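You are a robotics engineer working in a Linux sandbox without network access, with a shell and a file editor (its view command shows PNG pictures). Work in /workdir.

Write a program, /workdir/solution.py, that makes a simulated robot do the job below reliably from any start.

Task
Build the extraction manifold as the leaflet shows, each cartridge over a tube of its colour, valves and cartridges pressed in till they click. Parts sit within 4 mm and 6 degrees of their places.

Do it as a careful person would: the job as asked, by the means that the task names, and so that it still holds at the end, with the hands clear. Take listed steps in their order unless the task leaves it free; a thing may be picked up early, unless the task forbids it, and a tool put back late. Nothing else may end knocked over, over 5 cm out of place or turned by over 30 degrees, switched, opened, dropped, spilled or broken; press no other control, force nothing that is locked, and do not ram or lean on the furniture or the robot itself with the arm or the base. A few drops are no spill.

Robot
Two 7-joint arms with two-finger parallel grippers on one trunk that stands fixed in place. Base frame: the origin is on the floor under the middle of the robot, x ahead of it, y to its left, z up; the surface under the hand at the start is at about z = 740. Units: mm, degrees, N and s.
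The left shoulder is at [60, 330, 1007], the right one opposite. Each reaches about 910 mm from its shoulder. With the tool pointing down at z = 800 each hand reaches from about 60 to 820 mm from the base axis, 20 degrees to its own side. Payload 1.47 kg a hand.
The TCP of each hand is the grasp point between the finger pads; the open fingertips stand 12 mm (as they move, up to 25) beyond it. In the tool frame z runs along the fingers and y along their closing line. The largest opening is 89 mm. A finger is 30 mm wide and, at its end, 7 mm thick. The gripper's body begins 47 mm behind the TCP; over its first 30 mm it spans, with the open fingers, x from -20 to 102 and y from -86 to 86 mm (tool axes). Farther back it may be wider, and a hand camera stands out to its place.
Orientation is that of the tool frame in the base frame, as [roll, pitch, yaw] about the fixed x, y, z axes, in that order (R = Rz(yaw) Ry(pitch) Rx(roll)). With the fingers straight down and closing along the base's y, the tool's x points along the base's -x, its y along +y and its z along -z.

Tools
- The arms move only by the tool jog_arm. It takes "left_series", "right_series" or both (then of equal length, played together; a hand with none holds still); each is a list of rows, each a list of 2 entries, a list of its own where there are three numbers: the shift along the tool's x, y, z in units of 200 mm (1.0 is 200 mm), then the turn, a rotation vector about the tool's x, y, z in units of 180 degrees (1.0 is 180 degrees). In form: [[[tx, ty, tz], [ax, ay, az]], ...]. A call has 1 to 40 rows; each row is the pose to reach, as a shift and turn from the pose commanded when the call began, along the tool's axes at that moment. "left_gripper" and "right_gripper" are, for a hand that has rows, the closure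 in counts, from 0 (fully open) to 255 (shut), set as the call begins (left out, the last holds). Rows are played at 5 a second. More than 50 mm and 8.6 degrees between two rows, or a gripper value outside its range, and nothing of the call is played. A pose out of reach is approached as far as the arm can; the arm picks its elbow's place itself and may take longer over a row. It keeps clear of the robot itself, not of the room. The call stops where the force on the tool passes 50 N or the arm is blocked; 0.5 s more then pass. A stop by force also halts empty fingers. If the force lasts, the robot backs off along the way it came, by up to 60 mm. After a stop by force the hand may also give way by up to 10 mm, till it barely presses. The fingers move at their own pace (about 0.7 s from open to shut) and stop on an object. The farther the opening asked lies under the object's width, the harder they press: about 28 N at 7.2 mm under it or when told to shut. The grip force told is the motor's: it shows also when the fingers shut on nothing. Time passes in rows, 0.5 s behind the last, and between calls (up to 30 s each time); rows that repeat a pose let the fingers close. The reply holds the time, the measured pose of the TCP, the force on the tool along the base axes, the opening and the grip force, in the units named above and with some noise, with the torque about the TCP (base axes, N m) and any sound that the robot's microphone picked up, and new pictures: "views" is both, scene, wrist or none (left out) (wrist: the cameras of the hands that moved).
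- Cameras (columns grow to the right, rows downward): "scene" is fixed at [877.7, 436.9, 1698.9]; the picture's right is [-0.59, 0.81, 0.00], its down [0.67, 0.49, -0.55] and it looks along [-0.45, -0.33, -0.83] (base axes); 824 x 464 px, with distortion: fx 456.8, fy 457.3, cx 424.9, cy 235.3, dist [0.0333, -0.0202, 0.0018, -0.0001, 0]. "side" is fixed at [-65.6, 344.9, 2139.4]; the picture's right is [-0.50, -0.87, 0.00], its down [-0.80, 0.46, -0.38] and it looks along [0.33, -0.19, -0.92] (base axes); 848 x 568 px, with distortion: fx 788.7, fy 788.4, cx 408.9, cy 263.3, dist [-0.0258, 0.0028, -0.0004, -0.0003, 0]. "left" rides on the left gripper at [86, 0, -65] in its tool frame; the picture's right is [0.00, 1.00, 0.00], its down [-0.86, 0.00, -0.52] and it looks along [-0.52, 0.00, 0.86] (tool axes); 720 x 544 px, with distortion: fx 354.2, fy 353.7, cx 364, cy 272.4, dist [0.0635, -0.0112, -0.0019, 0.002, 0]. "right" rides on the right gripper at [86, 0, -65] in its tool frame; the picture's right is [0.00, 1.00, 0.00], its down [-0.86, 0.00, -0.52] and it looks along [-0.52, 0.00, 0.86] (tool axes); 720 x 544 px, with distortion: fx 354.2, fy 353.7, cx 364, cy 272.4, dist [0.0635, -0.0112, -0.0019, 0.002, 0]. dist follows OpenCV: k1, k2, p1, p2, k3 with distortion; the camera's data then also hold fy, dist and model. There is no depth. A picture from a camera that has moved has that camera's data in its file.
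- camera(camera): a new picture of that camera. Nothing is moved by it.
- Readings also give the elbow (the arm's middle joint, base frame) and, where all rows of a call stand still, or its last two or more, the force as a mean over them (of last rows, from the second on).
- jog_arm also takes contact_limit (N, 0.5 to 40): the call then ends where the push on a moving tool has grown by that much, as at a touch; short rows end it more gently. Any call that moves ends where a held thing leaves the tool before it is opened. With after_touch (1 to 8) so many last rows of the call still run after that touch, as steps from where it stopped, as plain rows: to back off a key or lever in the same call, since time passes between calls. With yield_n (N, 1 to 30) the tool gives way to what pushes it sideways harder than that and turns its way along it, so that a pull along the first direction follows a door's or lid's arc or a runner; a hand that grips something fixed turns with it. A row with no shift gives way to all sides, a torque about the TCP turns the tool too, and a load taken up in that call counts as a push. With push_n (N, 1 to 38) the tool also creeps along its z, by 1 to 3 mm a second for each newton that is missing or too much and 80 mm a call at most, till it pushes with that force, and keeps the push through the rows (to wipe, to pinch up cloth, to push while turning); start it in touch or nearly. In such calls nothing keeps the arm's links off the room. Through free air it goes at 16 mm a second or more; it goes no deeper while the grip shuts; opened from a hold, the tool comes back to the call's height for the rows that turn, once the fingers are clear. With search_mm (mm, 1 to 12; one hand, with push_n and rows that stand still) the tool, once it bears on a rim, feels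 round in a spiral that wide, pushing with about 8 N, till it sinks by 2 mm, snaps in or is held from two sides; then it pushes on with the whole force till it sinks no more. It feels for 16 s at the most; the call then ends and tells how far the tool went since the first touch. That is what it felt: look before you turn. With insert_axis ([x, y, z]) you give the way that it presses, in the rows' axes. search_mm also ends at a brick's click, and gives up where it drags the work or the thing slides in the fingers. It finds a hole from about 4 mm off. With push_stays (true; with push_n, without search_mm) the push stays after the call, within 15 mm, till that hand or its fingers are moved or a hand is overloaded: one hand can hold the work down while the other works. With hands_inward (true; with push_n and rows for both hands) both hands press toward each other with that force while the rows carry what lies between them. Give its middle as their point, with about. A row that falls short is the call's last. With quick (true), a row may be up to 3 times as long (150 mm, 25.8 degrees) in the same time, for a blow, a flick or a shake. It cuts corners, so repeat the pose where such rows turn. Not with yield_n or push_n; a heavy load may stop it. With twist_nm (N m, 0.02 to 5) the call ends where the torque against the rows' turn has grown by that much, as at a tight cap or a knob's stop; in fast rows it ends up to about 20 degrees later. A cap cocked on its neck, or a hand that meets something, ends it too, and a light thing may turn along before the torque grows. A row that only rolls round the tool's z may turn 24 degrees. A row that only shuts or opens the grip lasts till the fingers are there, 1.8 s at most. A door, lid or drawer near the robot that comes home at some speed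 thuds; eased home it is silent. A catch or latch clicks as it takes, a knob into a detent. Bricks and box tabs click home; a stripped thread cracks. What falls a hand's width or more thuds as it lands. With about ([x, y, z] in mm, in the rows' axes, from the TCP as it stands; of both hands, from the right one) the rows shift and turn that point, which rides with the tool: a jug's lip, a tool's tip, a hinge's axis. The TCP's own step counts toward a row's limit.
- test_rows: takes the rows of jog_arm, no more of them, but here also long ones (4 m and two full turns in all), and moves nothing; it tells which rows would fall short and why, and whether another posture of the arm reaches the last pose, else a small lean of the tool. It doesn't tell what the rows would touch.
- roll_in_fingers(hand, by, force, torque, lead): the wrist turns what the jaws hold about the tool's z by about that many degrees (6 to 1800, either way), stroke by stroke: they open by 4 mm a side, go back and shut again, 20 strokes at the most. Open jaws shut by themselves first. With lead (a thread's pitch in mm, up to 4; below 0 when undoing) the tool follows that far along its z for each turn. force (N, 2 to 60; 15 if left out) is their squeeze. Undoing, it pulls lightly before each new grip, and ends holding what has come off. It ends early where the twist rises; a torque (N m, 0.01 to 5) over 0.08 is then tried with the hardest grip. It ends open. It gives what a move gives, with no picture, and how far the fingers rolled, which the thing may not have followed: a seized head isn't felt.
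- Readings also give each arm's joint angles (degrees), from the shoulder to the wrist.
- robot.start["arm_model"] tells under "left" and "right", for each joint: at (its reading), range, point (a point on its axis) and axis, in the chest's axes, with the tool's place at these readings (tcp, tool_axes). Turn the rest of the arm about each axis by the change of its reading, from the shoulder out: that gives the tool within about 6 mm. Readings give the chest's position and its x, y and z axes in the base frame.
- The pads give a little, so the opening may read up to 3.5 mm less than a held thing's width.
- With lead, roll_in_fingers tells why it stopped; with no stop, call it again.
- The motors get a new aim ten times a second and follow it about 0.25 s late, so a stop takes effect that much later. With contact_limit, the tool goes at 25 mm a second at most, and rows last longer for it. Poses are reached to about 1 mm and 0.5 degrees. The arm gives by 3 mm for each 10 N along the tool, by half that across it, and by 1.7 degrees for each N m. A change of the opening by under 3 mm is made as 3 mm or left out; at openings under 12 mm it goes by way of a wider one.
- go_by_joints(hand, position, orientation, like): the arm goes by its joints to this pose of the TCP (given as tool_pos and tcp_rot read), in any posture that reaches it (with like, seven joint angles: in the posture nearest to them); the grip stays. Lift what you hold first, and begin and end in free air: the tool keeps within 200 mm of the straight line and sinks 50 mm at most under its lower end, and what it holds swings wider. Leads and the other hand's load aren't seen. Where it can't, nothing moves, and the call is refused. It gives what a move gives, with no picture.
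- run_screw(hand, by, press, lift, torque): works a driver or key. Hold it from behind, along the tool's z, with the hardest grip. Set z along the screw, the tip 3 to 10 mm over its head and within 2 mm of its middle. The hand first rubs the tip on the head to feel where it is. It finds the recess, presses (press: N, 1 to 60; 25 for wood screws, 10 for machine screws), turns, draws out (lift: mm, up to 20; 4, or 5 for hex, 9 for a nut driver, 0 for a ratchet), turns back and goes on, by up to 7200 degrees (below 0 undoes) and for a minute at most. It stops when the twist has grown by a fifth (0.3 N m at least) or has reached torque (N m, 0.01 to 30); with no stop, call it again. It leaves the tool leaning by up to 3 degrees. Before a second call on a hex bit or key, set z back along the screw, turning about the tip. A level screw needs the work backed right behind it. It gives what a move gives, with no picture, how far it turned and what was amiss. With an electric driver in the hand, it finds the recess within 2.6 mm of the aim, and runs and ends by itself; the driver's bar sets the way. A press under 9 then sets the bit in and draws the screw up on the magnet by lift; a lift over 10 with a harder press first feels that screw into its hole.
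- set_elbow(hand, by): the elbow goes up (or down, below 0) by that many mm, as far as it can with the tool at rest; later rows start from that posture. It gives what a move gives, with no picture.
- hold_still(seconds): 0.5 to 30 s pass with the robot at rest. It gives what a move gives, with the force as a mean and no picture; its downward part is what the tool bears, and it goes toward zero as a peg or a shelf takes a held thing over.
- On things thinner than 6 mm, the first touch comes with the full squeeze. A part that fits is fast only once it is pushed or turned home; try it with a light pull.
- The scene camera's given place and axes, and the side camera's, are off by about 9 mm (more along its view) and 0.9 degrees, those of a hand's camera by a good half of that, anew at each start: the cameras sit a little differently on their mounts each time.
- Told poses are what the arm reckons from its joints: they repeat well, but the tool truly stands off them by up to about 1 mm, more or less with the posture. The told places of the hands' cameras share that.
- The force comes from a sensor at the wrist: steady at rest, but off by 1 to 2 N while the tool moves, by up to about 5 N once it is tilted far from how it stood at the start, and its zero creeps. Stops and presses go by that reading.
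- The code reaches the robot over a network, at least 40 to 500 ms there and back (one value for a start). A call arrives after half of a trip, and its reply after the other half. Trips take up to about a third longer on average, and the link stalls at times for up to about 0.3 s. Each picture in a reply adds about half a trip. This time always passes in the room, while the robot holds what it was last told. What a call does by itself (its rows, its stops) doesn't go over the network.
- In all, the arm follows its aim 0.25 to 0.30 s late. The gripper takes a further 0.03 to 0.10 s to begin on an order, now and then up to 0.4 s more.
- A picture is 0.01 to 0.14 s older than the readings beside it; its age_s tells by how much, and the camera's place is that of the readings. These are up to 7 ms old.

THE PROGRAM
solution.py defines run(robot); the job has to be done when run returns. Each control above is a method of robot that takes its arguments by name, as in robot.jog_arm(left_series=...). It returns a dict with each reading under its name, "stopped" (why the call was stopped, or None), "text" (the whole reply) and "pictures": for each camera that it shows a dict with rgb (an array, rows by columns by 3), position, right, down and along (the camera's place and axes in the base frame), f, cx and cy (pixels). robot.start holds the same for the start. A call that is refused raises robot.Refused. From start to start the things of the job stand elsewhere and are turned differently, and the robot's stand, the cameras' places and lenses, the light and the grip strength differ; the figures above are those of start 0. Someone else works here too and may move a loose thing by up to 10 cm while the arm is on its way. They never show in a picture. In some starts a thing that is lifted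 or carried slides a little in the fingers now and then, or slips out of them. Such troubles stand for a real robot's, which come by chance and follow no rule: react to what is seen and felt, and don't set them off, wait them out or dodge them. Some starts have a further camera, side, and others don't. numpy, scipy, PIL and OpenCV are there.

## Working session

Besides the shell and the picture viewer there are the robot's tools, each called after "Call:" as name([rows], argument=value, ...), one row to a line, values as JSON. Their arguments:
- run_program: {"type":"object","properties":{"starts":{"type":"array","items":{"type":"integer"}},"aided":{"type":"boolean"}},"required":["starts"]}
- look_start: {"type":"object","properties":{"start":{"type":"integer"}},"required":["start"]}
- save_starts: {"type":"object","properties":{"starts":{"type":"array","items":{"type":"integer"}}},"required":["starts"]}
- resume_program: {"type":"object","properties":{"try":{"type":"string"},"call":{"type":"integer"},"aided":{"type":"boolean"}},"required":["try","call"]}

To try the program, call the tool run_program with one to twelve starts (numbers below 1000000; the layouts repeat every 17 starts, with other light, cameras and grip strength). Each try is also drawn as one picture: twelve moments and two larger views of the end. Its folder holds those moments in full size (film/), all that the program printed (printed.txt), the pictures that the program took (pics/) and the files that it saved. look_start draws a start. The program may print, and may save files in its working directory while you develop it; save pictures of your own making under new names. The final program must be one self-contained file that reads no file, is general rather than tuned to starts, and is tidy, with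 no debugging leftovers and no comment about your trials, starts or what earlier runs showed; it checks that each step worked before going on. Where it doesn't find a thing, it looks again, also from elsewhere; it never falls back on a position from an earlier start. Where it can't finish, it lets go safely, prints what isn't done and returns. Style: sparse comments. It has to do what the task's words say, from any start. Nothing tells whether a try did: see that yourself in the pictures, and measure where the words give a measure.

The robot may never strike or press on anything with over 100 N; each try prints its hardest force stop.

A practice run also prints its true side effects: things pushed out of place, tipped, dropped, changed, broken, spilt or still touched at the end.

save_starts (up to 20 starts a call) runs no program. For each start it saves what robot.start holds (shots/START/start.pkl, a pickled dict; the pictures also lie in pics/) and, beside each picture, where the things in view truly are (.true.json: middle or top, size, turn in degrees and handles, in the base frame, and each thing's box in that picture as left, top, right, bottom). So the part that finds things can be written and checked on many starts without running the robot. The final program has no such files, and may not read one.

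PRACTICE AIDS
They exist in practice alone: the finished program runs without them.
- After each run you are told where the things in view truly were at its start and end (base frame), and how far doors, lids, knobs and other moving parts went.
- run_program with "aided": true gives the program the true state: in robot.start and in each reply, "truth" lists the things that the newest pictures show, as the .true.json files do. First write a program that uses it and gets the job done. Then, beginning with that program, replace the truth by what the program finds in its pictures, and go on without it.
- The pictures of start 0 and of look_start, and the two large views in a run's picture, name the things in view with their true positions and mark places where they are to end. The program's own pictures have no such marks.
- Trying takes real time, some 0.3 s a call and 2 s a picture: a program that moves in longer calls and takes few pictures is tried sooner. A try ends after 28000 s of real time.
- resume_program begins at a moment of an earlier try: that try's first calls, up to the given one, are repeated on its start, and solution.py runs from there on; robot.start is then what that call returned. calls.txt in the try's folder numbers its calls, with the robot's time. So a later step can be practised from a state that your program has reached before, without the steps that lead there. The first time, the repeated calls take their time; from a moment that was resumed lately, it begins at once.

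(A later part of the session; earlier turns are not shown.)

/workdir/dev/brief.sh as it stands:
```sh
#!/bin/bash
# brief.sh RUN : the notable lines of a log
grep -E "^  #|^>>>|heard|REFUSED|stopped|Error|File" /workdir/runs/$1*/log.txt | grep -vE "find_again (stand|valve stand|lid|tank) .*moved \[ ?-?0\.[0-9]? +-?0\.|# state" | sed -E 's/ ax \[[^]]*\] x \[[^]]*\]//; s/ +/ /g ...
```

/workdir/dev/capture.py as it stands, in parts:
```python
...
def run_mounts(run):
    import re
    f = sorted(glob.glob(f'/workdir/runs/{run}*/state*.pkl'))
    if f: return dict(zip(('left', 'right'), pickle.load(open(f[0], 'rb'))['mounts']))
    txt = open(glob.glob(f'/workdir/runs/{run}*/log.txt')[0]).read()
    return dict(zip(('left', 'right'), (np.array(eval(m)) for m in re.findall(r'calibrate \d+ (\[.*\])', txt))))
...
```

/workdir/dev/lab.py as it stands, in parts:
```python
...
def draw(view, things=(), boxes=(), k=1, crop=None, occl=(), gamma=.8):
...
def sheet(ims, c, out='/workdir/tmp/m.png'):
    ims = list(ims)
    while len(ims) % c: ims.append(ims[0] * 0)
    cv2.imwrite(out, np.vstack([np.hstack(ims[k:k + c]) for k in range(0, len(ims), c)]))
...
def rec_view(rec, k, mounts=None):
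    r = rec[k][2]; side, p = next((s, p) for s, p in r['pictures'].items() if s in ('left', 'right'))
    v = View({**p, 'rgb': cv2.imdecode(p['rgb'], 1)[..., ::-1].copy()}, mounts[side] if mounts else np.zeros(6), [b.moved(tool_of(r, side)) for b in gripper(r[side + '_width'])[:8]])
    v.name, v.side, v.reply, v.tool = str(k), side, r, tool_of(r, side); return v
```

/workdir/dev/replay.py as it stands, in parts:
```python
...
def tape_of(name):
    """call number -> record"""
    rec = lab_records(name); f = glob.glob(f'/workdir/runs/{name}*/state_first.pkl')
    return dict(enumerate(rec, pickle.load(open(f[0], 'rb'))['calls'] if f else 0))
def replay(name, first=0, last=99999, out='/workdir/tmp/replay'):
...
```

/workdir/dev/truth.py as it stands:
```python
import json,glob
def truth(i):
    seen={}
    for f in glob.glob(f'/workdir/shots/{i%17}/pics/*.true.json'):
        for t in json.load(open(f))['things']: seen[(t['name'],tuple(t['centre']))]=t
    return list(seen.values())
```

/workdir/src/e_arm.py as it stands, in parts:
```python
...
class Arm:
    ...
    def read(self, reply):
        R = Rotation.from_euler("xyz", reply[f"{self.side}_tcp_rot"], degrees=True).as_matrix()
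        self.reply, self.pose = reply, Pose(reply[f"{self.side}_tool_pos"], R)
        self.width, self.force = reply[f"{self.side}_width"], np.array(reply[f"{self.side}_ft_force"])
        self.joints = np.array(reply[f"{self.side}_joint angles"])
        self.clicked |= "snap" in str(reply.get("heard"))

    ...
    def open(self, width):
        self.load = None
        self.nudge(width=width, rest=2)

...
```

```bash
cd /workdir && dev/brief.sh 029_start4 200 | tail -150
```

```text
press height -1.9 click True goal [315.4 276.3 910.7]
measure_slide mark [ 0.3 -0. 0.8] roll 0.2 yaw 0.6 yaw 0.0 tilt 3 sup 0.56/78
put ====================valve [315. 275.5 876.3] TRUE err [-0. 0.5 1.3] yaw 0.0 tilt 3 sup 0.00/0.0
grasp_for valve right final True open 32 yaw 180 lean 0 room 10.0
inspect_rod valve [291.6 -87.2 748.4] TRUE err [-1.4 -0.2 0.4] yaw 100.0 tilt 90 sup 0.92/191
grasp_for valve right final True open 32 yaw -180 lean 0 room 10.0
measure_offered valve [ 423.9 -290.4 939.6] TRUE err [0.9 0.6 1.6] yaw -11.0 tilt 45 sup 0.78/154 shift [ 1.8 1.5 -0.7] roll 15 tilt [ 0.4 -0.2]
measure_held valve [363.7 449. 782.5] TRUE err [-0.3 1. -0.5] yaw 0.0 tilt 0 sup 0.83/75 tipshift [-1.8 0. -0.1] roll 0.3 tilt [ 0.4 -0.2]
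measure_slide mark [ 0.1 -0. -0.5] roll 0.2 yaw 0.5 yaw 0.0 tilt 1 sup 0.86/75
280 plug_in>press>bear l [360.7 277.9 909. ] F [ 3.3 -0.4 12.6] w 11.2 heard: snap
press height -1.3 click True goal [361.4 277.6 910.3]
measure_slide mark [ 0.3 -1.4 0.7] roll 7.6 yaw 7.9 yaw 0.0 tilt 3 sup 0.36/79
put ====================valve [361.1 275.8 876.4] TRUE err [1.1 0.8 1.4] yaw -8.0 tilt 3 sup 0.00/0.0
grasp_for valve right final True open 32 yaw -180 lean 0 room 10.0
inspect_rod valve [482.6 132.5 749.5] TRUE err [-0.4 0.5 0.5] yaw -20.0 tilt 90 sup 0.92/196
grasp_for valve right final True open 28 yaw -180 lean 0 room 10.0
measure_offered valve [ 423.3 -287.8 937.3] TRUE err [0.3 0.2 0.3] yaw -11.0 tilt 45 sup 0.80/149 shift [-0.1 -0.6 -1. ] roll 15 tilt [-0.2 -0. ]
measure_held valve [364.7 448.9 782.5] TRUE err [-0.3 1.9 0.5] yaw 0.0 tilt 0 sup 0.81/80 tipshift [-1.9 -0.3 -0.1] roll -0.1 tilt [ 1. -0.]
measure_slide mark [ 0.1 -0.2 0.2] roll 0.8 yaw 1.1 yaw 0.0 tilt 1 sup 0.60/78
328 plug_in>press>bear l [406.3 276.8 908.4] F [ 3. -0.1 17.7] w 11.2 heard: snap
press height -1.7 click True goal [407.6 276.3 910.1]
measure_slide mark [ 0.5 -0.3 0.9] roll 1.6 yaw 1.7 yaw 0.0 tilt 4 sup 0.57/78
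put ====================valve [407.2 275.8 876.1] TRUE err [-0.8 0.8 1.1] yaw 0.0 tilt 4 sup 0.00/0.0
grasp_for valve right final True open 26 yaw -180 lean 0 room 2.9
inspect_rod valve [365.8 125.1 748.5] TRUE err [-1.2 0.1 0.5] yaw 39.0 tilt 90 sup 0.90/197
grasp_for valve right final True open 26 yaw -180 lean 0 room 2.9
measure_offered valve [ 425.7 -290.8 940. ] TRUE err [0.7 1.2 1. ] yaw 7.0 tilt 45 sup 0.83/147 shift [ 3.9 1.7 -0.4] roll -10 tilt [ 0.2 -0.1]
measure_held valve [364.6 449.1 782.4] TRUE err [-0.4 2.1 -0.6] yaw 0.0 tilt 0 sup 0.77/76 tipshift [-2.5 -0.4 -0.1] roll -0.4 tilt [ 0.4 -0.2]
measure_slide mark [0.3 0. 0. ] roll -0.1 yaw 0.1 yaw 0.0 tilt 1 sup 0.51/76
377 plug_in>press>bear l [314.8 228.7 908.4] F [ 2.4 0.3 18.4] w 11.2 heard: snap
press height -1.8 click True goal [315.8 227.9 910.2]
measure_slide mark [-0.2 -0.1 -0.7] roll 0.5 yaw 0.6 yaw 0.0 tilt 3 sup 0.37/75
put ====================valve [315.6 227.2 876.2] TRUE err [-0.4 1.2 1.2] yaw 0.0 tilt 3 sup 0.00/0.0
grasp_for valve right final True open 32 yaw -180 lean 0 room 10.0
inspect_rod valve [ 429.5 -205.7 748.5] TRUE err [-0.5 0.3 0.5] yaw -74.0 tilt 90 sup 0.86/207
grasp_for valve right final True open 32 yaw -180 lean 0 room 10.0
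measure_offered valve [ 425.6 -270.1 942.8] TRUE err [0.6 0.9 0.8] yaw 11.0 tilt 45 sup 0.83/158 shift [ 4.1 1.7 -2.6] roll -16 tilt [-0.1 -0.9]
measure_held valve [363.9 448.4 782.5] TRUE err [-0.1 1.4 -0.5] yaw 0.0 tilt 1 sup 0.85/77 tipshift [-2.2 -0. -0.1] roll -0.1 tilt [ 0.9 -0.3]
measure_slide mark [ 0.3 0. -0.3] roll -0.2 yaw -0.2 yaw 0.0 tilt 1 sup 0.76/77
423 plug_in>press>bear l [361.6 227.6 908.7] F [ 2.8 -0.7 13. ] w 11.2 heard: snap
press height -1.6 click True goal [362.2 227. 910.3]
measure_slide mark [ 0.7 -0.3 1. ] roll 1.6 yaw 1.9 yaw 0.0 tilt 4 sup 0.56/77
put ====================valve [361.7 226.8 876.3] TRUE err [-0.3 0.8 1.3] yaw -2.0 tilt 4 sup 0.00/0.0
grasp_for valve right final False open 46 yaw 98 lean 0 room 5.7
inspect_rod valve [429.4 -40.5 748.5] TRUE err [-0.6 -0.5 0.5] yaw 171.0 tilt 90 sup 0.91/195
grasp_for valve right final False open 46 yaw 98 lean 0 room 5.1
grasp_for valve right final True open 32 yaw -180 lean 0 room 10.0
inspect_rod valve [ 604.5 -211.8 748.4] TRUE err [-1.5 0.2 0.4] yaw 171.0 tilt 90 sup 0.93/197
grasp_for valve right final True open 32 yaw 180 lean 0 room 10.0
measure_offered valve [ 425. -270.5 939.3] TRUE err [0. 0.5 1.3] yaw -1.0 tilt 45 sup 0.76/153 shift [ 2.8 1.3 -1.4] roll 2 tilt [ 0.5 -0. ]
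measure_held valve [364.4 448.8 782.8] TRUE err [ 0.4 1.8 -0.2] yaw 0.0 tilt 0 sup 0.81/73 tipshift [-2.5 -0. -0.1] roll 0.4 tilt [-0.3 -0.7]
measure_slide mark [-0.1 0.3 -0.2] roll -1.6 yaw -1.4 yaw 0.0 tilt 1 sup 0.50/75
485 plug_in>press>bear l [407. 228.7 908.1] F [ 2.6 0.7 14.2] w 11.2 heard: snap
press height -1.8 click True goal [407.8 228.1 909.9]
measure_slide mark [-0.2 -0. -0.9] roll 0.2 yaw -0.0 yaw 0.0 tilt 3 sup 0.33/72
put ====================valve [407.5 226.7 876.1] TRUE err [0.5 0.7 1.1] yaw 0.0 tilt 3 sup 0.00/0.0
measure_seated valve dz 0.4 lean 0.3 roll 0.4 yaw 0.3 err [ 0.5 -0.2 1.4] yaw -1.0 tilt 0 sup 0.45/263
measure_seated valve dz 0.6 lean 0.5 roll -8.2 yaw -8.3 err [ 0. -0.3 1.5] yaw -8.0 tilt 0 sup 0.39/264
measure_seated valve dz 0.5 lean 0.8 roll -0.4 yaw -0.5 err [0.5 0.5 1.3] yaw 0.0 tilt 1 sup 0.47/267
measure_seated valve dz 0.4 lean 1.0 roll -0.6 yaw -0.7 err [ 0.3 -0.4 1.2] yaw -1.0 tilt 1 sup 0.44/270
measure_seated valve dz 0.5 lean 2.1 roll -2.5 yaw -2.6 err [0.4 0.3 1.2] yaw -2.0 tilt 2 sup 0.51/265
measure_seated valve dz 0.3 lean 2.3 roll -0.2 yaw -0.3 err [ 0.5 -0.1 0.9] yaw 0.0 tilt 3 sup 0.49/256
measure_seated valve dz 0.5 lean 0.3 roll -0.3 yaw -0.1 err [0.3 0.4 1.3] yaw 0.0 tilt 0 sup 0.45/263
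measure_seated valve dz 0.6 lean 0.3 roll 0.5 yaw 0.7 err [0.2 0.6 1.4] yaw 0.0 tilt 0 sup 0.41/263
measure_seated valve dz 0.5 lean 0.9 roll -0.5 yaw -0.3 err [0.4 0.6 1.2] yaw 0.0 tilt 1 sup 0.48/267
measure_seated valve dz 0.6 lean 1.0 roll -0.3 yaw -0.1 err [-0.5 0.2 1.2] yaw 0.0 tilt 1 sup 0.44/270
measure_seated valve dz 0.5 lean 1.9 roll -2.1 yaw -1.9 err [0.5 0.1 1.1] yaw -2.0 tilt 2 sup 0.53/265
measure_seated valve dz 0.3 lean 2.2 roll -0.4 yaw -0.2 err [-0.4 0.1 0.8] yaw 0.0 tilt 2 sup 0.49/256
grasp_for red cartridge right final True open 32 yaw -180 lean 0 room 10.0
inspect_rod red cartridge [ 342.4 -225.8 748.9] sup 0.91/290
grasp_for red cartridge right final True open 32 yaw 180 lean 0 room 10.0
measure_offered red cartridge [ 384.9 -247.8 936.8] sup 0.94/184 shift [ 0.3 0.2 -2.9] roll 0 tilt [-2.6 -0.3]
measure_held red cartridge [363.7 451.6 801.9] sup 0.82/127 tipshift [-1.4 0.4 0.1] roll -0.0 tilt [0.6 0.1]
measure_slide mark [-0.6 -0. 0.7] roll -0.0 yaw 0.0 sup 0.72/128
550 plug_in>press>bear l [313.7 276.3 970.9] F [ 1.7 -0.6 11. ] w 19.5 heard: snap
press height -1.3 click True goal [315.7 275.8 972.2]
put ====================red cartridge [315.7 278.4 922.3] sup 0.00/0.0
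grasp_for yellow cartridge right final True open 32 yaw -180 lean 0 room 10.0
find_again stand [493.3 -39.5 737.6] yaw 90.1 sup 0.85/163 moved [-1. 0.3 0. ]
inspect_rod yellow cartridge [ 502.9 -236.9 748.5] sup 0.93/276
grasp_for yellow cartridge right final True open 32 yaw -180 lean 0 room 10.0
measure_offered yellow cartridge [ 405. -249.3 934.6] sup 0.91/181 shift [ 0.3 -0.6 0.1] roll 0 tilt [-1.9 -0.1]
measure_held yellow cartridge [363.9 451.7 802.1] sup 0.78/126 tipshift [-1.1 0.2 0.1] roll -0.1 tilt [ 0.8 -0. ]
find_again lid [360.7 254.5 858.3] yaw 0.4 TRUE err [-0.3 0.5 0.3] yaw -180.0 tilt 0 sup 0.94/52 moved [-1. -0.1 0. ]
measure_slide mark [-0.6 -0. 0.4] roll -0.0 yaw 0.2 sup 0.76/126
599 plug_in>press>bear l [358.9 276.7 964.7] F [-0.2 -0.9 23.9] w 19.5 heard: snap
press height -7.1 click True goal [360.9 275.7 971.8]
put ====================yellow cartridge [360.6 278.4 922.3] sup 0.00/0.0
grasp_for blue cartridge left final False open 26 yaw 0 lean 0 room 10.0
inspect_rod blue cartridge [634.2 292.6 749.5] sup 0.94/277
grasp_for blue cartridge left final False open 26 yaw 0 lean 0 room 10.0
grasp_for blue cartridge right final True open 32 yaw -180 lean 0 room 10.0
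inspect_rod blue cartridge [544.4 190.3 749.2] sup 0.91/279
grasp_for blue cartridge right final True open 32 yaw -180 lean 0 room 10.0
630 fetch>hand_over>travel REFUSED it found no way there; nothing moved
measure_offered blue cartridge [ 584.6 -208.7 936.4] sup 0.88/184 shift [-0.1 -0.9 -2.2] roll -0 tilt [-2. -0.]
measure_held blue cartridge [544. 253.6 801.7] sup 0.81/127 tipshift [-1.5 0.5 0.1] roll -0.2 tilt [0.8 0.4]
measure_slide mark [-0.4 -0. 0.5] roll -0.0 yaw 0.2 sup 0.71/127
669 plug_in>press>bear l [406.7 276. 963.1] F [-0.3 -0.8 16.2] w 19.5 heard: snap
press height -5.5 click True goal [406.6 275.7 972.4]
put ====================blue cartridge [406.7 278.7 922.4] sup 0.00/0.0
grasp_for red cartridge left final False open 26 yaw 0 lean 0 room 10.0
inspect_rod red cartridge [504.5 345.4 749.4] TRUE err [-0.5 0.4 0.4] yaw -164.0 tilt 88 sup 0.92/286
grasp_for red cartridge left final False open 26 yaw 0 lean 0 room 10.0
grasp_for red cartridge right final True open 32 yaw -180 lean 0 room 10.0
inspect_rod red cartridge [498.4 145.6 748.7] TRUE err [-0.6 -0.4 -0.3] yaw -81.0 tilt 88 sup 0.90/284
grasp_for red cartridge right final True open 32 yaw -180 lean 0 room 10.0
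measure_offered red cartridge [ 584.5 -207.6 936.3] TRUE err [0.5 1.4 1.3] yaw -70.0 tilt 43 sup 0.94/182 shift [-0.5 0.2 -2.8] roll 0 tilt [-2.2 -0.1]
measure_held red cartridge [543.6 251.7 801.8] TRUE err [-0.4 1.7 0.8] yaw -75.0 tilt 0 sup 0.78/122 tipshift [-1.6 0.3 0.1] roll 0.1 tilt [0.2 0. ]
measure_slide mark [-0.6 -0. 0.4] roll -0.0 yaw 0.3 yaw -75.0 tilt 1 sup 0.48/122
730 plug_in>press>bear l [313.8 228.3 969.5] F [ 2. -1.4 17.5] w 19.2 heard: snap
press height -1.8 click True goal [315.5 227.6 971.3]
put ====================red cartridge [315.4 230.6 922.4] TRUE err [-0.6 1.6 1.4] yaw -75.0 tilt 1 sup 0.00/0.0
grasp_for yellow cartridge left final False open 26 yaw 0 lean 0 room 10.0
inspect_rod yellow cartridge [671.1 138.6 749.7] sup 0.92/276
grasp_for yellow cartridge left final False open 26 yaw 0 lean 0 room 10.0
grasp_for yellow cartridge right final True open 32 yaw -180 lean 0 room 9.1
inspect_rod yellow cartridge [503.5 142.4 748.9] sup 0.93/280
grasp_for yellow cartridge right final True open 32 yaw -180 lean 0 room 8.6
measure_offered yellow cartridge [ 584.5 -208.6 935.1] sup 0.88/180 shift [-1. -0.6 -1. ] roll -0 tilt [-1.5 -0.1]
measure_held yellow cartridge [543.6 252.5 801.6] sup 0.76/124 tipshift [-1.1 0.3 0.1] roll -0.2 tilt [ 1.1 -0. ]
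measure_slide mark [-0.9 -0. 0.4] roll -0.0 yaw 0.2 sup 0.56/124
791 plug_in>press>bear l [359.7 229.3 969.9] F [ 2.2 -2. 20.1] w 19.2 heard: snap
press height -1.7 click True goal [361.9 228.3 971.6]
put ====================yellow cartridge [361.7 230.4 922.3] sup 0.00/0.0
grasp_for blue cartridge right final True open 32 yaw -180 lean 0 room 10.0
inspect_rod blue cartridge [ 442.5 -263.8 749.2] sup 0.91/285
grasp_for blue cartridge right final True open 32 yaw -180 lean 0 room 10.0
measure_offered blue cartridge [ 444.7 -228.6 936.3] sup 0.94/182 shift [ 0.4 -0.3 -1.5] roll -0 tilt [-2.5 -0.2]
measure_held blue cartridge [543.5 252.8 801.9] sup 0.75/124 tipshift [-1.8 0.4 0.1] roll -0.1 tilt [ 0.8 -0.1]
find_again None
>>> Setback: the lid is not to be seen
survey valve stand[384, -40]0.96 stand[586, -13]0.95 stand[494, -39]0.82 leaflet[750, 179]0.80
measure_held blue cartridge [544.2 251.1 801.9] sup 0.74/126 tipshift [-0.2 0.1 0.1] roll -0.1 tilt [ 0.8 -0.2]
find_again None
>>> Setback: the lid is not to be seen
survey valve stand[384, -40]0.90 stand[586, -14]0.96 stand[494, -39]0.83 leaflet[750, 179]0.82
measure_held blue cartridge [545.2 249.8 802. ] sup 0.77/124 tipshift [-0.4 -0. 0.1] roll -0.1 tilt [ 0.7 -0.1]
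find_again lid [386.8 279.7 857.6] yaw -89.6 sup 0.56/45 moved [25.4 25.1 -0. ]
find_again lid [362.1 254.2 857.7] yaw 0.3 TRUE err [ 0.1 0.2 -0.3] yaw -180.0 tilt 0 sup 0.50/82 moved [-24.6 -25.5 0.2]
find_again None
>>> Setback: the lid is not to be seen
survey valve stand[384, -39]0.84 stand[586, -13]0.97 stand[494, -39]0.87 leaflet[750, 179]0.85
measure_held blue cartridge [544.3 248.2 802. ] sup 0.09/134 tipshift [ 1.9 -1.7 0. ] roll -0.1 tilt [ 0.2 -1.2]
>>> Setback: the left hand did not hold the blue cartridge as it should
survey valve stand[384, -39]0.79 stand[586, -13]0.96 stand[494, -39]0.80 leaflet[750, 179]0.80
>>> Setback: no blue cartridge is to be had
survey valve stand[384, -39]0.88 stand[586, -13]0.96 stand[494, -39]0.76 leaflet[750, 180]0.79
>>> Setback: no blue cartridge is to be had
>>> Not done: the blue cartridge is not put in
```

```bash
cd /workdir && dev/brief.sh 029_start3 260 | head -90; ls runs/029_start4 runs/029_start4/film
```

```text
calibrate 36 [-4.97, 4.92, 0.08, 0.63, 0.33, -0.61]
calibrate 47 [1.37, 4.97, -7.33, -0.32, 0.19, 0.29]
survey valve stand[385, -90]0.89 stand[495, -90]0.78 stand[597, -113]0.70 lid[381, 508]0.81 rack[662, 439]0.77 leaflet[763, 124]0.75 valve[308, -67]0.91 valve[304, -183]0.91 blue cartridge[306, 98]0.90 red cartridge[326, -16]0.89 blue cartridge[689, 41]0.87 va
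find_again rack [662.6 438.8 787.6] yaw 31.4 TRUE err [-0.4 -0.2 -0.4] yaw 31.0 tilt 0 sup 0.93/232 moved [0.2 0.1 0.1]
put ====================rack [386.6 276.1 798.3] yaw 16.6 TRUE err [-1.4 0.1 -0.7] yaw 16.0 tilt 0 sup 0.00/0.0
grasp_for red tube left final True open 30 yaw 115 lean 0 room 3.5
inspect_rod red tube [601. -54.1 788.6] TRUE err [-0. -0.1 1.6] yaw 86.0 tilt 0 sup 0.84/71
grasp_for red tube left final True open 30 yaw -167 lean 0 room 3.9
put ====================red tube [337.1 286. 797.1] TRUE err [-0.9 -1. 0.1] yaw 48.0 tilt 0 sup 0.00/0.0
grasp_for yellow tube left final True open 30 yaw -104 lean 0 room 10.0
inspect_rod yellow tube [603.9 -14.2 788.6] TRUE err [-0.1 -0.2 1.6] yaw 86.0 tilt 0 sup 0.84/68
grasp_for yellow tube left final True open 30 yaw 38 lean 0 room 10.0
put ====================yellow tube [381.1 299.3 797.1] TRUE err [ 0.1 -0.7 0.1] yaw 44.0 tilt 0 sup 0.00/0.0
grasp_for blue tube left final True open 30 yaw 73 lean 0 room 4.6
inspect_rod blue tube [598.1 -94. 788.3] TRUE err [ 0.1 -0. 1.3] yaw 86.0 tilt 0 sup 0.89/69
grasp_for blue tube left final True open 30 yaw 94 lean 0 room 4.4
put ====================blue tube [424.9 312.5 797.6] TRUE err [-0.1 -0.5 -0.4] yaw 51.0 tilt 0 sup 0.00/0.0
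grasp_for red tube right final False open 30 yaw 105 lean 0 room 2.4
inspect_rod red tube [ 594.9 -133.4 786.7] TRUE err [-0.1 0.6 -0.3] yaw 86.0 tilt 0 sup 0.91/68
grasp_for red tube right final False open 30 yaw 105 lean 0 room 2.7
grasp_for red tube left final True open 30 yaw -116 lean 0 room 10.0
inspect_rod None
>>> Setback: no red tube is to be had
survey valve stand[385, -90]0.97 stand[596, -114]0.87 stand[494, -91]0.76 lid[380, 508]0.75 leaflet[763, 124]0.73 valve[304, -183]0.92 blue cartridge[306, 98]0.92 valve[308, -67]0.90 valve[433, -270]0.90 blue cartridge[689, 41]0.90 red cartridge[326, -17]0.89 
grasp_for red tube left final True open 30 yaw -149 lean 0 room 10.0
inspect_rod None
>>> Setback: no red tube is to be had
survey valve stand[385, -90]0.92 stand[596, -114]0.88 stand[494, -90]0.76 lid[380, 508]0.86 leaflet[763, 125]0.77 blue cartridge[306, 98]0.93 blue cartridge[689, 40]0.92 valve[304, -183]0.91 valve[308, -67]0.90 valve[552, 249]0.90 valve[432, -270]0.88 valve[63
grasp_for red tube left final True open 30 yaw -84 lean 0 room 10.0
inspect_rod None
>>> Setback: no red tube is to be had
survey valve stand[385, -90]0.82 stand[597, -114]0.85 stand[494, -91]0.84 lid[381, 508]0.84 leaflet[763, 125]0.80 blue cartridge[689, 40]0.92 valve[308, -67]0.91 blue cartridge[307, 97]0.90 valve[304, -183]0.89 red cartridge[326, -16]0.89 valve[432, -270]0.87 
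grasp_for red tube left final True open 30 yaw -98 lean 0 room 10.0
inspect_rod None
>>> Setback: no red tube is to be had
survey valve stand[385, -90]0.83 stand[597, -114]0.83 stand[494, -91]0.82 lid[381, 508]0.86 leaflet[763, 124]0.80 blue cartridge[689, 40]0.92 blue cartridge[306, 97]0.91 valve[308, -67]0.90 valve[303, -183]0.89 valve[552, 249]0.87 valve[433, -270]0.87 yellow c
grasp_for red tube left final True open 30 yaw 92 lean 0 room 10.0
inspect_rod None
>>> Setback: no red tube is to be had
survey valve stand[385, -90]0.88 stand[596, -114]0.85 stand[494, -91]0.74 lid[381, 508]0.83 leaflet[763, 122]0.76 blue cartridge[307, 97]0.94 blue cartridge[689, 40]0.92 valve[308, -67]0.92 valve[304, -183]0.90 valve[552, 249]0.88 valve[433, -270]0.87 yellow c
grasp_for red tube left final True open 30 yaw -118 lean 0 room 10.0
inspect_rod None
>>> Setback: no red tube is to be had
>>> Not done: the red tube is not put in
>>> Not done: the yellow tube is not put in
>>> Not done: the blue tube is not put in
>>> Not done: the lid is not put in
>>> Not done: the valve is not put in
>>> Not done: the valve is not put in
>>> Not done: the valve is not put in
>>> Not done: the valve is not put in
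 File "solution.py", line 1862, in run
 File "solution.py", line 1761, in run
 File "solution.py", line 1754, in report
 File "solution.py", line 1821, in print
 if SETBACKS[0] >= OPT.get('stop', 99): raise RuntimeError('dev stop')
RuntimeError: dev stop
runs/029_start4:
calls.txt
film
film.png
log.txt
pics
printed.txt
rec.pkl
solution.py
state108.pkl
state123.pkl
state138.pkl
state153.pkl
state159.pkl
state179.pkl
state241.pkl
state287.pkl
state334.pkl
state383.pkl
state429.pkl
state491.pkl
state511.pkl
state554.pkl
state604.pkl
state63.pkl
state674.pkl
state735.pkl
state78.pkl
state796.pkl
state93.pkl
state965.pkl

runs/029_start4/film:
00_0s.png
01_65s.png
02_146s.png
03_231s.png
04_363s.png
05_565s.png
06_862s.png
07_1062s.png
08_1310s.png
09_1613s.png
10_1994s.png
11_2360s.png
```

```bash
cd /workdir && cat dev/lab.py dev/capture.py dev/off.py; grep -n "PIC" runs/029_start4/log.txt | tail -45 | cut -c1-120
```

```text
import glob, pickle, sys, time, json
sys.path.insert(0, '/workdir/dev')
for _f in sorted(glob.glob('/workdir/src/*.py')): exec(compile(open(_f).read(), _f, 'exec'))
np.set_printoptions(precision=2, suppress=True, linewidth=200)
from truth import truth
def load(name, mounts):
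    d = pickle.load(open(name + '.pkl', 'rb')); d['rgb'] = cv2.imread(name + '.png')[..., ::-1].copy(); r = d['reply']
    side = min(('left', 'right'), key=lambda s: length(np.array(r[s + '_tool_pos']) - d['position']) if s + '_tool_pos' in r else 1e9)
    side = d.get('side', side)
    tool = Pose(r[side + '_tool_pos'], Rotation.from_euler('xyz', r[side + '_tcp_rot'], degrees=True).as_matrix())
    v = View(d, mounts[side], [b.moved(tool) for b in gripper(r[side + '_width'])[:8]])
    v.tool, v.side, v.name, v.reply = tool, side, name.split('/')[-1], r
    return v
def load_start(i):
    mounts = {'left': np.zeros(6), 'right': np.zeros(6)}
    return {f.split('/')[-1][:-4]: load(f[:-4], mounts) for f in sorted(glob.glob(f'/workdir/data/{i}/*.pkl'))}, mounts
def draw(view, things=(), boxes=(), k=1, crop=None, occl=(), gamma=.8):
    im = cv2.resize((255 * (view.rgb[..., ::-1] / 255.) ** gamma).astype(np.uint8), None, fx=k, fy=k, interpolation=cv2.INTER_CUBIC)
    px = lambda uv: tuple(np.round((np.array(uv) + .5) * k - .5).astype(int).clip(-9999, 9999).tolist())
    for b in boxes:
        c = np.array(list(itertools.product((-1, 1), repeat=3))); uv = view.project(b.pose(c * b.half))
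        for i in range(8):
            for j in range(i):
                if (c[i] != c[j]).sum() == 1: cv2.line(im, px(uv[i]), px(uv[j]), (0, 255, 255), 1)
    for t in things:
        m = match_edges(view, t, t.pose, 1, occl)
        if m is None: continue
        for uv, c in zip(view.project(t.pose(m[0])), m[3]): cv2.circle(im, px(uv), 1, (255, 255, 0) if c > .5 else (255, 0, 255), -1)
    if crop is not None:
        c = px(view.project(np.array(crop[0], float))); im = cv2.getRectSubPix(im, (crop[1], crop[1]), (float(c[0]), float(c[1])))
    cv2.putText(im, view.name, (3, 12), 0, .4, (0, 255, 0)); return im
def sheet(ims, c, out='/workdir/tmp/m.png'):
    ims = list(ims)
    while len(ims) % c: ims.append(ims[0] * 0)
    cv2.imwrite(out, np.vstack([np.hstack(ims[k:k + c]) for k in range(0, len(ims), c)]))
def load_all(i):
    V, M = load_start(i); MM = pickle.load(open('/workdir/tmp/mounts.pkl', 'rb'))
    for s in M: M[s][:] = MM[i][s]
    shapes = {s.name: s for s in (LEAFLET, LOW_STAND, HIGH_STAND, LID, RACK, TANK)}
    return V, M, [Thing(shapes[n], Pose(p, R)) for n, p, R in pickle.load(open('/workdir/tmp/scenes.pkl', 'rb'))[i]]
def load_rods(i):
    shapes = {s.name: s for s in (VALVE, CARTRIDGE, TUBE)}
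    return [Thing(shapes[n], Pose(p, R), c) for n, p, R, c in pickle.load(open(f'/workdir/tmp/rods{i}.pkl', 'rb'))]
def roll_of(t):
    return heading(frame(t.pose.R[:, 2], Z).T @ t.pose.R[:, 0])
def records(run):
    out = []
    with open(glob.glob(f'/workdir/runs/{run}*/rec.pkl')[0], 'rb') as f:
        while True:
            try: out.append(pickle.load(f))
            except EOFError: return out
def tool_of(r, side): return Pose(r[side + '_tool_pos'], Rotation.from_euler('xyz', r[side + '_tcp_rot'], degrees=True).as_matrix())
def rec_view(rec, k, mounts=None):
    r = rec[k][2]; side, p = next((s, p) for s, p in r['pictures'].items() if s in ('left', 'right'))
    v = View({**p, 'rgb': cv2.imdecode(p['rgb'], 1)[..., ::-1].copy()}, mounts[side] if mounts else np.zeros(6), [b.moved(tool_of(r, side)) for b in gripper(r[side + '_width'])[:8]])
    v.name, v.side, v.reply, v.tool = str(k), side, r, tool_of(r, side); return v
"""capture(run, names, last) -> list of (name, call, args, result) by replaying a tape with the src that the run used"""
def run_views(run, pattern):
    import re
    txt = open(glob.glob(f'/workdir/runs/{run}*/log.txt')[0]).read()
    return [int(m.group(1)) for m in re.finditer(r'^(\d+) \S*' + pattern + r' ', txt, re.M)]
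def run_mounts(run):
    import re
    f = sorted(glob.glob(f'/workdir/runs/{run}*/state*.pkl'))
    if f: return dict(zip(('left', 'right'), pickle.load(open(f[0], 'rb'))['mounts']))
    txt = open(glob.glob(f'/workdir/runs/{run}*/log.txt')[0]).read()
    return dict(zip(('left', 'right'), (np.array(eval(m)) for m in re.findall(r'calibrate \d+ (\[.*\])', txt))))
def true_of(r, name, p):
    ts = [t for t in r.get('truth', []) if name in t['name']]
    return min(ts, key=lambda t: length(np.array(t['centre']) - p)) if ts else None
import numpy as np, cv2, pickle, json, glob
from scipy.spatial.transform import Rotation as Rot
from scipy.optimize import least_squares
from scipy import ndimage as ndi
np.set_printoptions(precision=2, suppress=True, linewidth=200)
class V:
    def __init__(s, name):
        try: d = pickle.load(open(name + '.pkl', 'rb'))
        except FileNotFoundError: d = json.load(open(name + '.json'))
        s.d = d; s.K = np.array([[d['f'], 0, d['cx']], [0, d['fy'], d['cy']], [0, 0, 1]])
        s.im = cv2.undistort(cv2.imread(name + '.png'), s.K, np.array(d['dist']))
        s.c0 = np.array(d['position']); s.R0 = Rot.from_matrix(np.c_[d['right'], d['down'], d['along']]).as_matrix(); s.fix(np.zeros(6))
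        s.g = s.im.astype(np.float32).mean(2)
    def fix(s, x):
        s.c = s.c0 + s.R0 @ x[:3]; s.R = s.R0 @ Rot.from_rotvec(x[3:6], degrees=True).as_matrix(); return s
    def pr(s, P):
        q = (np.asarray(P, float) - s.c) @ s.R @ s.K.T; return q[..., :2] / q[..., 2:]
    def ray(s, uv):
        uv = np.asarray(uv, float); return np.concatenate([uv, np.ones(uv.shape[:-1] + (1,))], -1) @ np.linalg.inv(s.K).T @ s.R.T
    def onz(s, uv, z):
        r = s.ray(uv); return s.c + r * ((z - s.c[2]) / r[..., 2:])
    def ortho(s, o, ex, ey, hx, hy, k=4, grid=10):
        X, Y = np.meshgrid(np.arange(-hx * k, hx * k + 1) / k, np.arange(-hy * k, hy * k + 1) / k)
        uv = s.pr(np.array(o) + X[..., None] * np.array(ex) + Y[..., None] * np.array(ey)).astype(np.float32)
        im = cv2.remap(s.im, uv[..., 0], uv[..., 1], cv2.INTER_CUBIC); im = (255 * (im / 255.) ** .7).astype(np.uint8)
        if grid:
            m = (np.abs(X % grid) < 1e-6) & (np.abs(Y % (grid / 5)) < 1e-6) | (np.abs(Y % grid) < 1e-6) & (np.abs(X % (grid / 5)) < 1e-6)
            im[m] = (0, 255, 255); im[((X == 0) | (Y == 0))&((X*k+Y*k)%2==0)] = (255, 0, 255)
        return im
def tri(vs, uvs):
    A = np.zeros((3, 3)); b = np.zeros(3)
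    for v, uv in zip(vs, uvs):
        r = v.ray(uv); r /= np.linalg.norm(r); M = np.eye(3) - np.outer(r, r); A += M; b += M @ v.c
    return np.linalg.solve(A, b)
def rz(a): return Rot.from_euler('z', a, degrees=True).as_matrix()
1061:838 survey>overview>look l [ 586.2  464.3 1059.4] F [ 0.1 -0.8 -0.5] w 19.2 PIC 
1064:841 survey>overview>look r [ 398.  -284.6 1078.9] F [ 1.6 -0.3  0.1] w 88.0 PIC 
1066:843 survey>overview>look r [ 427.9   -4.8 1078.7] F [ 1.4 -0.3 -0.1] w 88.3 PIC 
1068:845 survey>overview>look r [ 586.    -4.5 1059. ] F [ 1.2 -0.4  0.2] w 88.0 PIC 
1070:847 survey>overview>look r [ 586.3 -284.6 1059. ] F [ 1.3 -0.3  0.1] w 88.3 PIC 
1077:852 plug_in>gauge>look l [544.5 248.8 851.9] F [ 0.5 -1.3 -0.1] w 19.2 PIC 
1081:855 plug_in>aim>look l [ 408.   227.9 1009.2] F [ 0.7 -1.1 -0.1] w 19.2 PIC 
1089:861 survey>overview>look l [ 372.1  480.3 1078.6] F [ 0.9 -1.   0.3] w 19.2 PIC 
1091:863 survey>overview>look l [ 371.6  179.8 1078.3] F [ 0.8 -1.2  0.1] w 19.2 PIC 
1093:865 survey>overview>look l [ 560.3  180.4 1059.3] F [ 0.1 -1.3 -0.2] w 19.2 PIC 
1095:867 survey>overview>look l [ 561.   479.1 1059.1] F [ 0.2 -1.1 -0.1] w 19.2 PIC 
1098:870 survey>overview>look r [ 372.2 -270.1 1078.3] F [ 1.4 -0.5  0.5] w 88.0 PIC 
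1100:872 survey>overview>look r [ 402.1   10.4 1078.7] F [ 1.3 -0.6  0.5] w 88.3 PIC 
1102:874 survey>overview>look r [ 560.1    9.7 1058.9] F [ 1.1 -0.6  0.5] w 88.0 PIC 
1104:876 survey>overview>look r [ 560.2 -269.3 1058.7] F [ 1.1 -0.3  0.6] w 88.0 PIC 
1111:881 plug_in>gauge>look l [545.3 247.3 851.9] F [ 0.7 -1.  -0.5] w 19.2 PIC 
1115:884 plug_in>aim>look l [ 407.9  228.  1009. ] F [ 1.1 -1.3  0.1] w 19.2 PIC 
1120:888 plug_in>aim>look l [ 360.8  233.  1008.8] F [ 0.2 -1.4  0.9] w 19.2 PIC 
1125:892 plug_in>aim>look l [ 408.9  228.3 1009.4] F [ 0.7 -1.7  2.2] w 19.2 PIC 
1133:898 survey>overview>look l [ 346.5  465.3 1078.4] F [ 0.7 -1.1  0. ] w 19.2 PIC 
1135:900 survey>overview>look l [ 346.4  165.1 1078. ] F [ 0.7 -1.3  0.1] w 19.2 PIC 
1137:902 survey>overview>look l [ 534.4  165.  1059.1] F [ 0.2 -1.1 -0.5] w 19.2 PIC 
1139:904 survey>overview>look l [ 534.5  465.2 1058.6] F [ 0.3 -1.3 -0.2] w 19.2 PIC 
1142:907 survey>overview>look r [ 345.9 -285.3 1078.8] F [ 1.6 -0.4  0.7] w 88.0 PIC 
1144:909 survey>overview>look r [ 376.1   -5.2 1078.9] F [ 1.3 -0.4  0.6] w 88.3 PIC 
1146:911 survey>overview>look r [ 534.6   -5.1 1059.1] F [ 1.1 -0.4  0.5] w 88.0 PIC 
1148:913 survey>overview>look r [ 534.  -284.7 1058.7] F [ 1.2 -0.3  0.6] w 88.3 PIC 
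1155:918 plug_in>gauge>look l [543.7 247.7 826.6] F [ 0.8 -1.5 -0.2] w 19.2 PIC 
1159:921 plug_in>gauge>stand_up>look l [494.4  60.7 945.5] F [ 0.7 -1.3 -0.3] w 19.2 PIC 
1170:930 survey>overview>look l [ 345.9  435.4 1078.1] F [ 1.  -1.4 -0.1] w 88.0 PIC 
1172:932 survey>overview>look l [ 345.8  135.1 1078.4] F [ 0.8 -1.3 -0.1] w 88.0 PIC 
1174:934 survey>overview>look l [ 533.9  135.3 1058.7] F [ 0.6 -1.3 -0.1] w 88.0 PIC 
1176:936 survey>overview>look l [ 534.4  435.2 1058.5] F [ 0.4 -1.2 -0.2] w 88.0 PIC 
1179:939 survey>overview>look r [ 346.1 -314.9 1078.5] F [ 1.6 -0.5  0.5] w 88.3 PIC 
1181:941 survey>overview>look r [ 376.4  -35.  1078.3] F [ 1.4 -0.7  0.4] w 88.0 PIC 
1183:943 survey>overview>look r [ 533.9  -35.5 1059. ] F [ 1.3 -0.7  0.3] w 88.0 PIC 
1185:945 survey>overview>look r [ 534.1 -315.4 1058.7] F [ 1.1 -0.5  0.5] w 88.0 PIC 
1193:950 survey>overview>look l [ 371.8  419.9 1078.5] F [ 0.6 -1.4  0.1] w 88.0 PIC 
1195:952 survey>overview>look l [ 372.5  120.6 1078.2] F [ 1.  -1.3 -0.2] w 88.0 PIC 
1197:954 survey>overview>look l [ 560.4  119.8 1058.9] F [-0.1 -1.4  0. ] w 88.0 PIC 
1199:956 survey>overview>look l [ 560.3  419.2 1058.4] F [ 0.2 -1.4  0. ] w 88.0 PIC 
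1202:959 survey>overview>look r [ 372.1 -329.8 1078.2] F [ 1.3 -0.5  0.5] w 88.0 PIC 
1204:961 survey>overview>look r [ 401.7  -50.1 1078.9] F [ 1.2 -0.4  0.3] w 88.0 PIC 
1206:963 survey>overview>look r [ 560.1  -50.  1059.3] F [ 0.8 -0.5  0.4] w 88.3 PIC 
1208:965 survey>overview>look r [ 560.  -330.3 1058.7] F [ 1.  -0.4  0.4] w 88.0 PIC 
```

```bash
cd /workdir && grep -n "" runs/029_start3/log.txt | sed -n '/red tube right/,+60p' | cut -c1-200 | head -80
```

```text
142:  # grasp_for red tube right final False open 30 yaw 105 lean 0 room 2.4
143:113 inspect_rod>views_of>park>travel l [ 330.2  539.2 1089.7] F [ 0.5  0.4 -0.1] w 22.8  
144:114 fetch>inspect_rod>views_of>travel r [ 644.5 -116.8  946.2] F [ 0.   0.2 -0.3] w 88.8  
145:115 fetch>inspect_rod>views_of>look r [ 644.1 -115.5  945.2] F [ 0.2  0.6 -0.3] w 88.8 PIC 
146:116 fetch>inspect_rod>views_of>travel r [ 642.3 -155.9  944.8] F [-0.1  0.1 -0.8] w 88.8  
147:117 fetch>inspect_rod>views_of>look r [ 642.3 -156.   944.8] F [ 0.2  0.3 -0.8] w 88.8 PIC 
148:  # find_again stand [ 596.7 -113.5  742.2] yaw 85.6 sup 0.80/268 moved [ 0.   0.4 -0.8]
149:  # inspect_rod red tube [ 594.9 -133.4  786.7] ax [-0.0, 0.0, -1.0] x [-1.0, -0.0, 0.0] TRUE err [-0.1  0.6 -0.3] yaw 86.0 tilt 0 sup 0.91/68
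150:  # grasp_for red tube right final False open 30 yaw 105 lean 0 room 2.7
151:118 fetch>pick>travel r [ 594.7 -132.8  908.8] F [ 0.2  0.1 -0.5] w 88.8  
152:119 fetch>pick>jog r [ 594.7 -134.6  909.2] F [ 0.2  0.2 -0.5] w 30.4  
153:120 fetch>pick>feel>jog r [ 595.8 -133.1  832.8] F [ 0.3  0.1 -0.2] w 30.4  
154:121 fetch>pick>grip r [ 595.8 -133.   832.6] F [ 0.1  0.4 -0.4] w 15.8  
155:122 fetch>pick>rise>jog r [ 594.7 -133.6  972.3] F [ 0.1  0.1 -0.5] w 15.8  
156:123 fetch>put_away>stand_up>travel r [496.3  10.2 972.5] F [ 0.   0.  -0.6] w 15.8  
157:124 fetch>put_away>stand_up>look r [495.9  10.9 972.4] F [ 0.1  0.1 -0.6] w 15.8 PIC 
158:  # find_again stand [494.2 -90.8 736.5] yaw 90.1 sup 0.84/134 moved [-0.9 -0.8 -1.3]
159:125 put_away>stand_up>lower>jog r [495.1  10.4 877.9] F [ 0.3 -0.1 -0.7] w 15.8  
160:126 stand_up>lower>feel>jog r [494.9   9.9 843.5] F [0.2 0.2 0. ] w 15.8  touch
161:127 put_away>stand_up>let_go>open r [494.    9.7 843.4] F [ 0.3  0.2 -0.3] w 24.8  
162:128 stand_up>let_go>rise>jog r [494.9   9.1 908.9] F [ 0.1  0.3 -0.8] w 24.8  
163:  # grasp_for red tube left final True open 30 yaw -116 lean 0 room 10.0
164:129 inspect_rod>views_of>park>travel r [ 329.9 -540.5 1090.6] F [0.3 0.4 0. ] w 24.8  
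165:130 fetch>inspect_rod>views_of>travel l [537.  -21.2 954.1] F [0.5 0.5 0.5] w 22.8  
166:131 fetch>inspect_rod>views_of>look l [535.6 -21.8 954.7] F [0.5 0.3 0.3] w 88.8 PIC 
167:132 fetch>inspect_rod>views_of>travel l [501.6 -42.6 955.1] F [0.9 0.2 0.5] w 88.8  
168:133 fetch>inspect_rod>views_of>look l [501.6 -42.7 954.7] F [0.5 0.5 0.3] w 88.8 PIC 
169:  # find_again stand [494.4 -90.4 738.8] yaw 90.4 sup 0.79/210 moved [0.2 0.4 2.2]
170:  # inspect_rod None
171:>>> Setback: no red tube is to be had
172:134 recover>open l [501.5 -42.7 954.7] F [0.6 0.2 0.4] w 88.8  
173:135 recover>open r [ 330. -540. 1090.] F [-0.1  0.1 -0.2] w 30.7  
174:136 survey>overview>travel l [ 397.7  465.5 1078.8] F [-0.2  0.4 -0.2] w 88.8  
175:137 survey>overview>look l [ 397.9  465.4 1078.7] F [-0.1  0.6 -0.3] w 88.8 PIC 
176:138 survey>overview>travel l [ 397.9  165.1 1078.3] F [0.  0.5 0. ] w 88.8  
177:139 survey>overview>look l [ 397.9  165.3 1078.3] F [ 0.4  0.8 -0.1] w 88.8 PIC 
178:140 survey>overview>travel l [ 586.   165.  1058.7] F [1.2 0.  0.3] w 88.8  
179:141 survey>overview>look l [ 586.   165.1 1058.9] F [1.4 0.1 0.6] w 88.8 PIC 
180:142 survey>overview>travel l [ 586.4  463.9 1059. ] F [1.3 0.  0.4] w 88.8  
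181:143 survey>overview>look l [ 585.8  465.  1059. ] F [1.5 0.2 0.5] w 88.8 PIC 
182:144 survey>overview>park>travel l [ 329.9  539.9 1090.1] F [0.4 0.2 0.2] w 88.8  
183:145 survey>overview>travel r [ 397.9 -284.2 1079.3] F [ 0.3  0.  -0.3] w 30.7  
184:146 survey>overview>look r [ 397.8 -284.5 1079.1] F [ 0.3 -0.2 -0.4] w 88.4 PIC 
185:147 survey>overview>travel r [ 427.8   -6.6 1078.7] F [ 0.5 -0.1 -0.2] w 88.4  
186:148 survey>overview>look r [ 428.2   -5.  1078.7] F [-0.3  0.2 -0.2] w 88.4 PIC 
187:149 survey>overview>travel r [ 585.8   -4.9 1059. ] F [-0.1  0.1 -0.3] w 88.4  
188:150 survey>overview>look r [ 585.8   -4.8 1059. ] F [ 0.2  0.2 -0.1] w 88.4 PIC 
189:151 survey>overview>travel r [ 585.8 -285.2 1058.4] F [ 0.2  0.1 -0.7] w 88.4  
190:152 survey>overview>look r [ 586.  -285.  1058.8] F [ 0.1  0.  -0.6] w 88.4 PIC 
191:  # find_again tank [390.5 262.  796.8] yaw 16.7 TRUE err [-0.5 -1.   0.8] yaw 16.0 tilt 0 sup 0.85/330 moved [ 0.2 -0.4  0.4]
192:  # survey valve stand[385, -90]0.97 stand[596, -114]0.87 stand[494, -91]0.76 lid[380, 508]0.75 leaflet[763, 124]0.73 valve[304, -183]0.92 blue cartridge[306, 98]0.92 valve[308, -67]0.90 valve[433
193:  # grasp_for red tube left final True open 30 yaw -149 lean 0 room 10.0
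194:153 inspect_rod>views_of>park>travel r [ 329.9 -540.2 1090.1] F [ 0.1 -0.2 -0.3] w 88.4  
195:154 fetch>inspect_rod>views_of>travel l [536.8 -16.4 956.2] F [0.  0.5 0.1] w 88.8  
196:155 fetch>inspect_rod>views_of>look l [536.6 -17.9 954.8] F [-0.1  0.6  0. ] w 88.8 PIC 
197:156 fetch>inspect_rod>views_of>travel l [502.1 -38.9 955.9] F [ 0.3  0.5 -0.2] w 88.8  
198:157 fetch>inspect_rod>views_of>look l [502.4 -38.6 955.6] F [ 0.4  0.5 -0.1] w 88.8 PIC 
199:  # find_again stand [494.3 -90.4 738.8] yaw 90.4 sup 0.77/206 moved [0.1 0.2 0.7]
200:  # inspect_rod None
201:>>> Setback: no red tube is to be had
202:158 recover>open l [502.4 -38.6 955.6] F [ 0.5  0.5 -0.1] w 88.8  
```

```bash
cd /workdir && cat > tmp/a1.py <<'E'
exec(open('/workdir/dev/replay.py').read())
T=tape_of('029_start4'); M=run_mounts('029_start4')
ims=[draw(rec_view(T,k,M)) for k in (855,892,918,921)]
T=tape_of('029_start3'); M=run_mounts('029_start3')
ims+=[draw(rec_view(T,k,M)) for k in (131,133)]
sheet(ims,2)
E
python3 tmp/a1.py; sed -n 1150,1170p runs/029_start4/log.txt | cut -c1-170
```

```text
  # survey valve stand[384, -39]0.84 stand[586, -13]0.97 stand[494, -39]0.87 leaflet[750, 179]0.85
914 plug_in>gauge>travel l [544.5 247.4 970.2] F [ 0.7 -1.2 -0.3] w 19.2  
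915 plug_in>gauge>jog l [544.3 247.9 852.4] F [ 0.5 -1.1  0.1] w 19.2  
916 plug_in>gauge>feel>jog l [544.1 248.2 801.6] F [ 0.9 -1.3 -0.6] w 19.2  
917 plug_in>gauge l [543.3 247.7 826.5] F [ 0.6 -1.2 -0.3] w 19.2  
918 plug_in>gauge>look l [543.7 247.7 826.6] F [ 0.8 -1.5 -0.2] w 19.2 PIC 
  # measure_held blue cartridge [544.3 248.2 802. ] ax [0.02, 0.01, -1.0] x [0.01, -1.0, -0.01] sup 0.09/134 tipshift [ 1.9 -1.7  0. ] roll -0.1 tilt [ 0.2 -1.2]
919 stand_up>travel>rise>jog l [543.  247.9 946.2] F [ 0.4 -1.5 -0.5] w 19.2  
920 plug_in>gauge>stand_up>travel l [494.3  60.3 945.4] F [ 0.7 -1.4 -0.2] w 19.2  
921 plug_in>gauge>stand_up>look l [494.4  60.7 945.5] F [ 0.7 -1.3 -0.3] w 19.2 PIC 
  # find_again stand [495.1 -39.  737.8] yaw 90.2 sup 0.97/113 moved [ 0.8  0.2 -0.1]
922 gauge>stand_up>lower>jog l [494.7  60.8 852.2] F [ 0.9 -1.2  0. ] w 19.2  
923 stand_up>lower>feel>jog l [495.7  60.4 811.4] F [ 1.2 -1.9  1.3] w 19.2  touch
924 gauge>stand_up>let_go>open l [495.   60.9 811.1] F [ 0.8 -1.1 -0.1] w 28.0  
925 stand_up>let_go>rise>jog l [495.   61.  909.5] F [ 0.5 -1.5 -0.6] w 28.0  
>>> Setback: the left hand did not hold the blue cartridge as it should
926 recover>open l [495.4  61.  909.6] F [ 0.8 -1.4 -0.1] w 33.9  
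927 recover>open r [ 534.1 -284.9 1059.3] F [ 1.2 -0.3  0.4] w 88.0  
928 survey>overview>park>travel r [ 329.5 -539.8 1090.3] F [ 1.6 -0.3  0.7] w 88.3  
929 survey>overview>travel l [ 345.7  435.5 1078.2] F [ 0.9 -1.6 -0.1] w 33.9  
930 survey>overview>look l [ 345.9  435.4 1078.1] F [ 1.  -1.4 -0.1] w 88.0 PIC 
```

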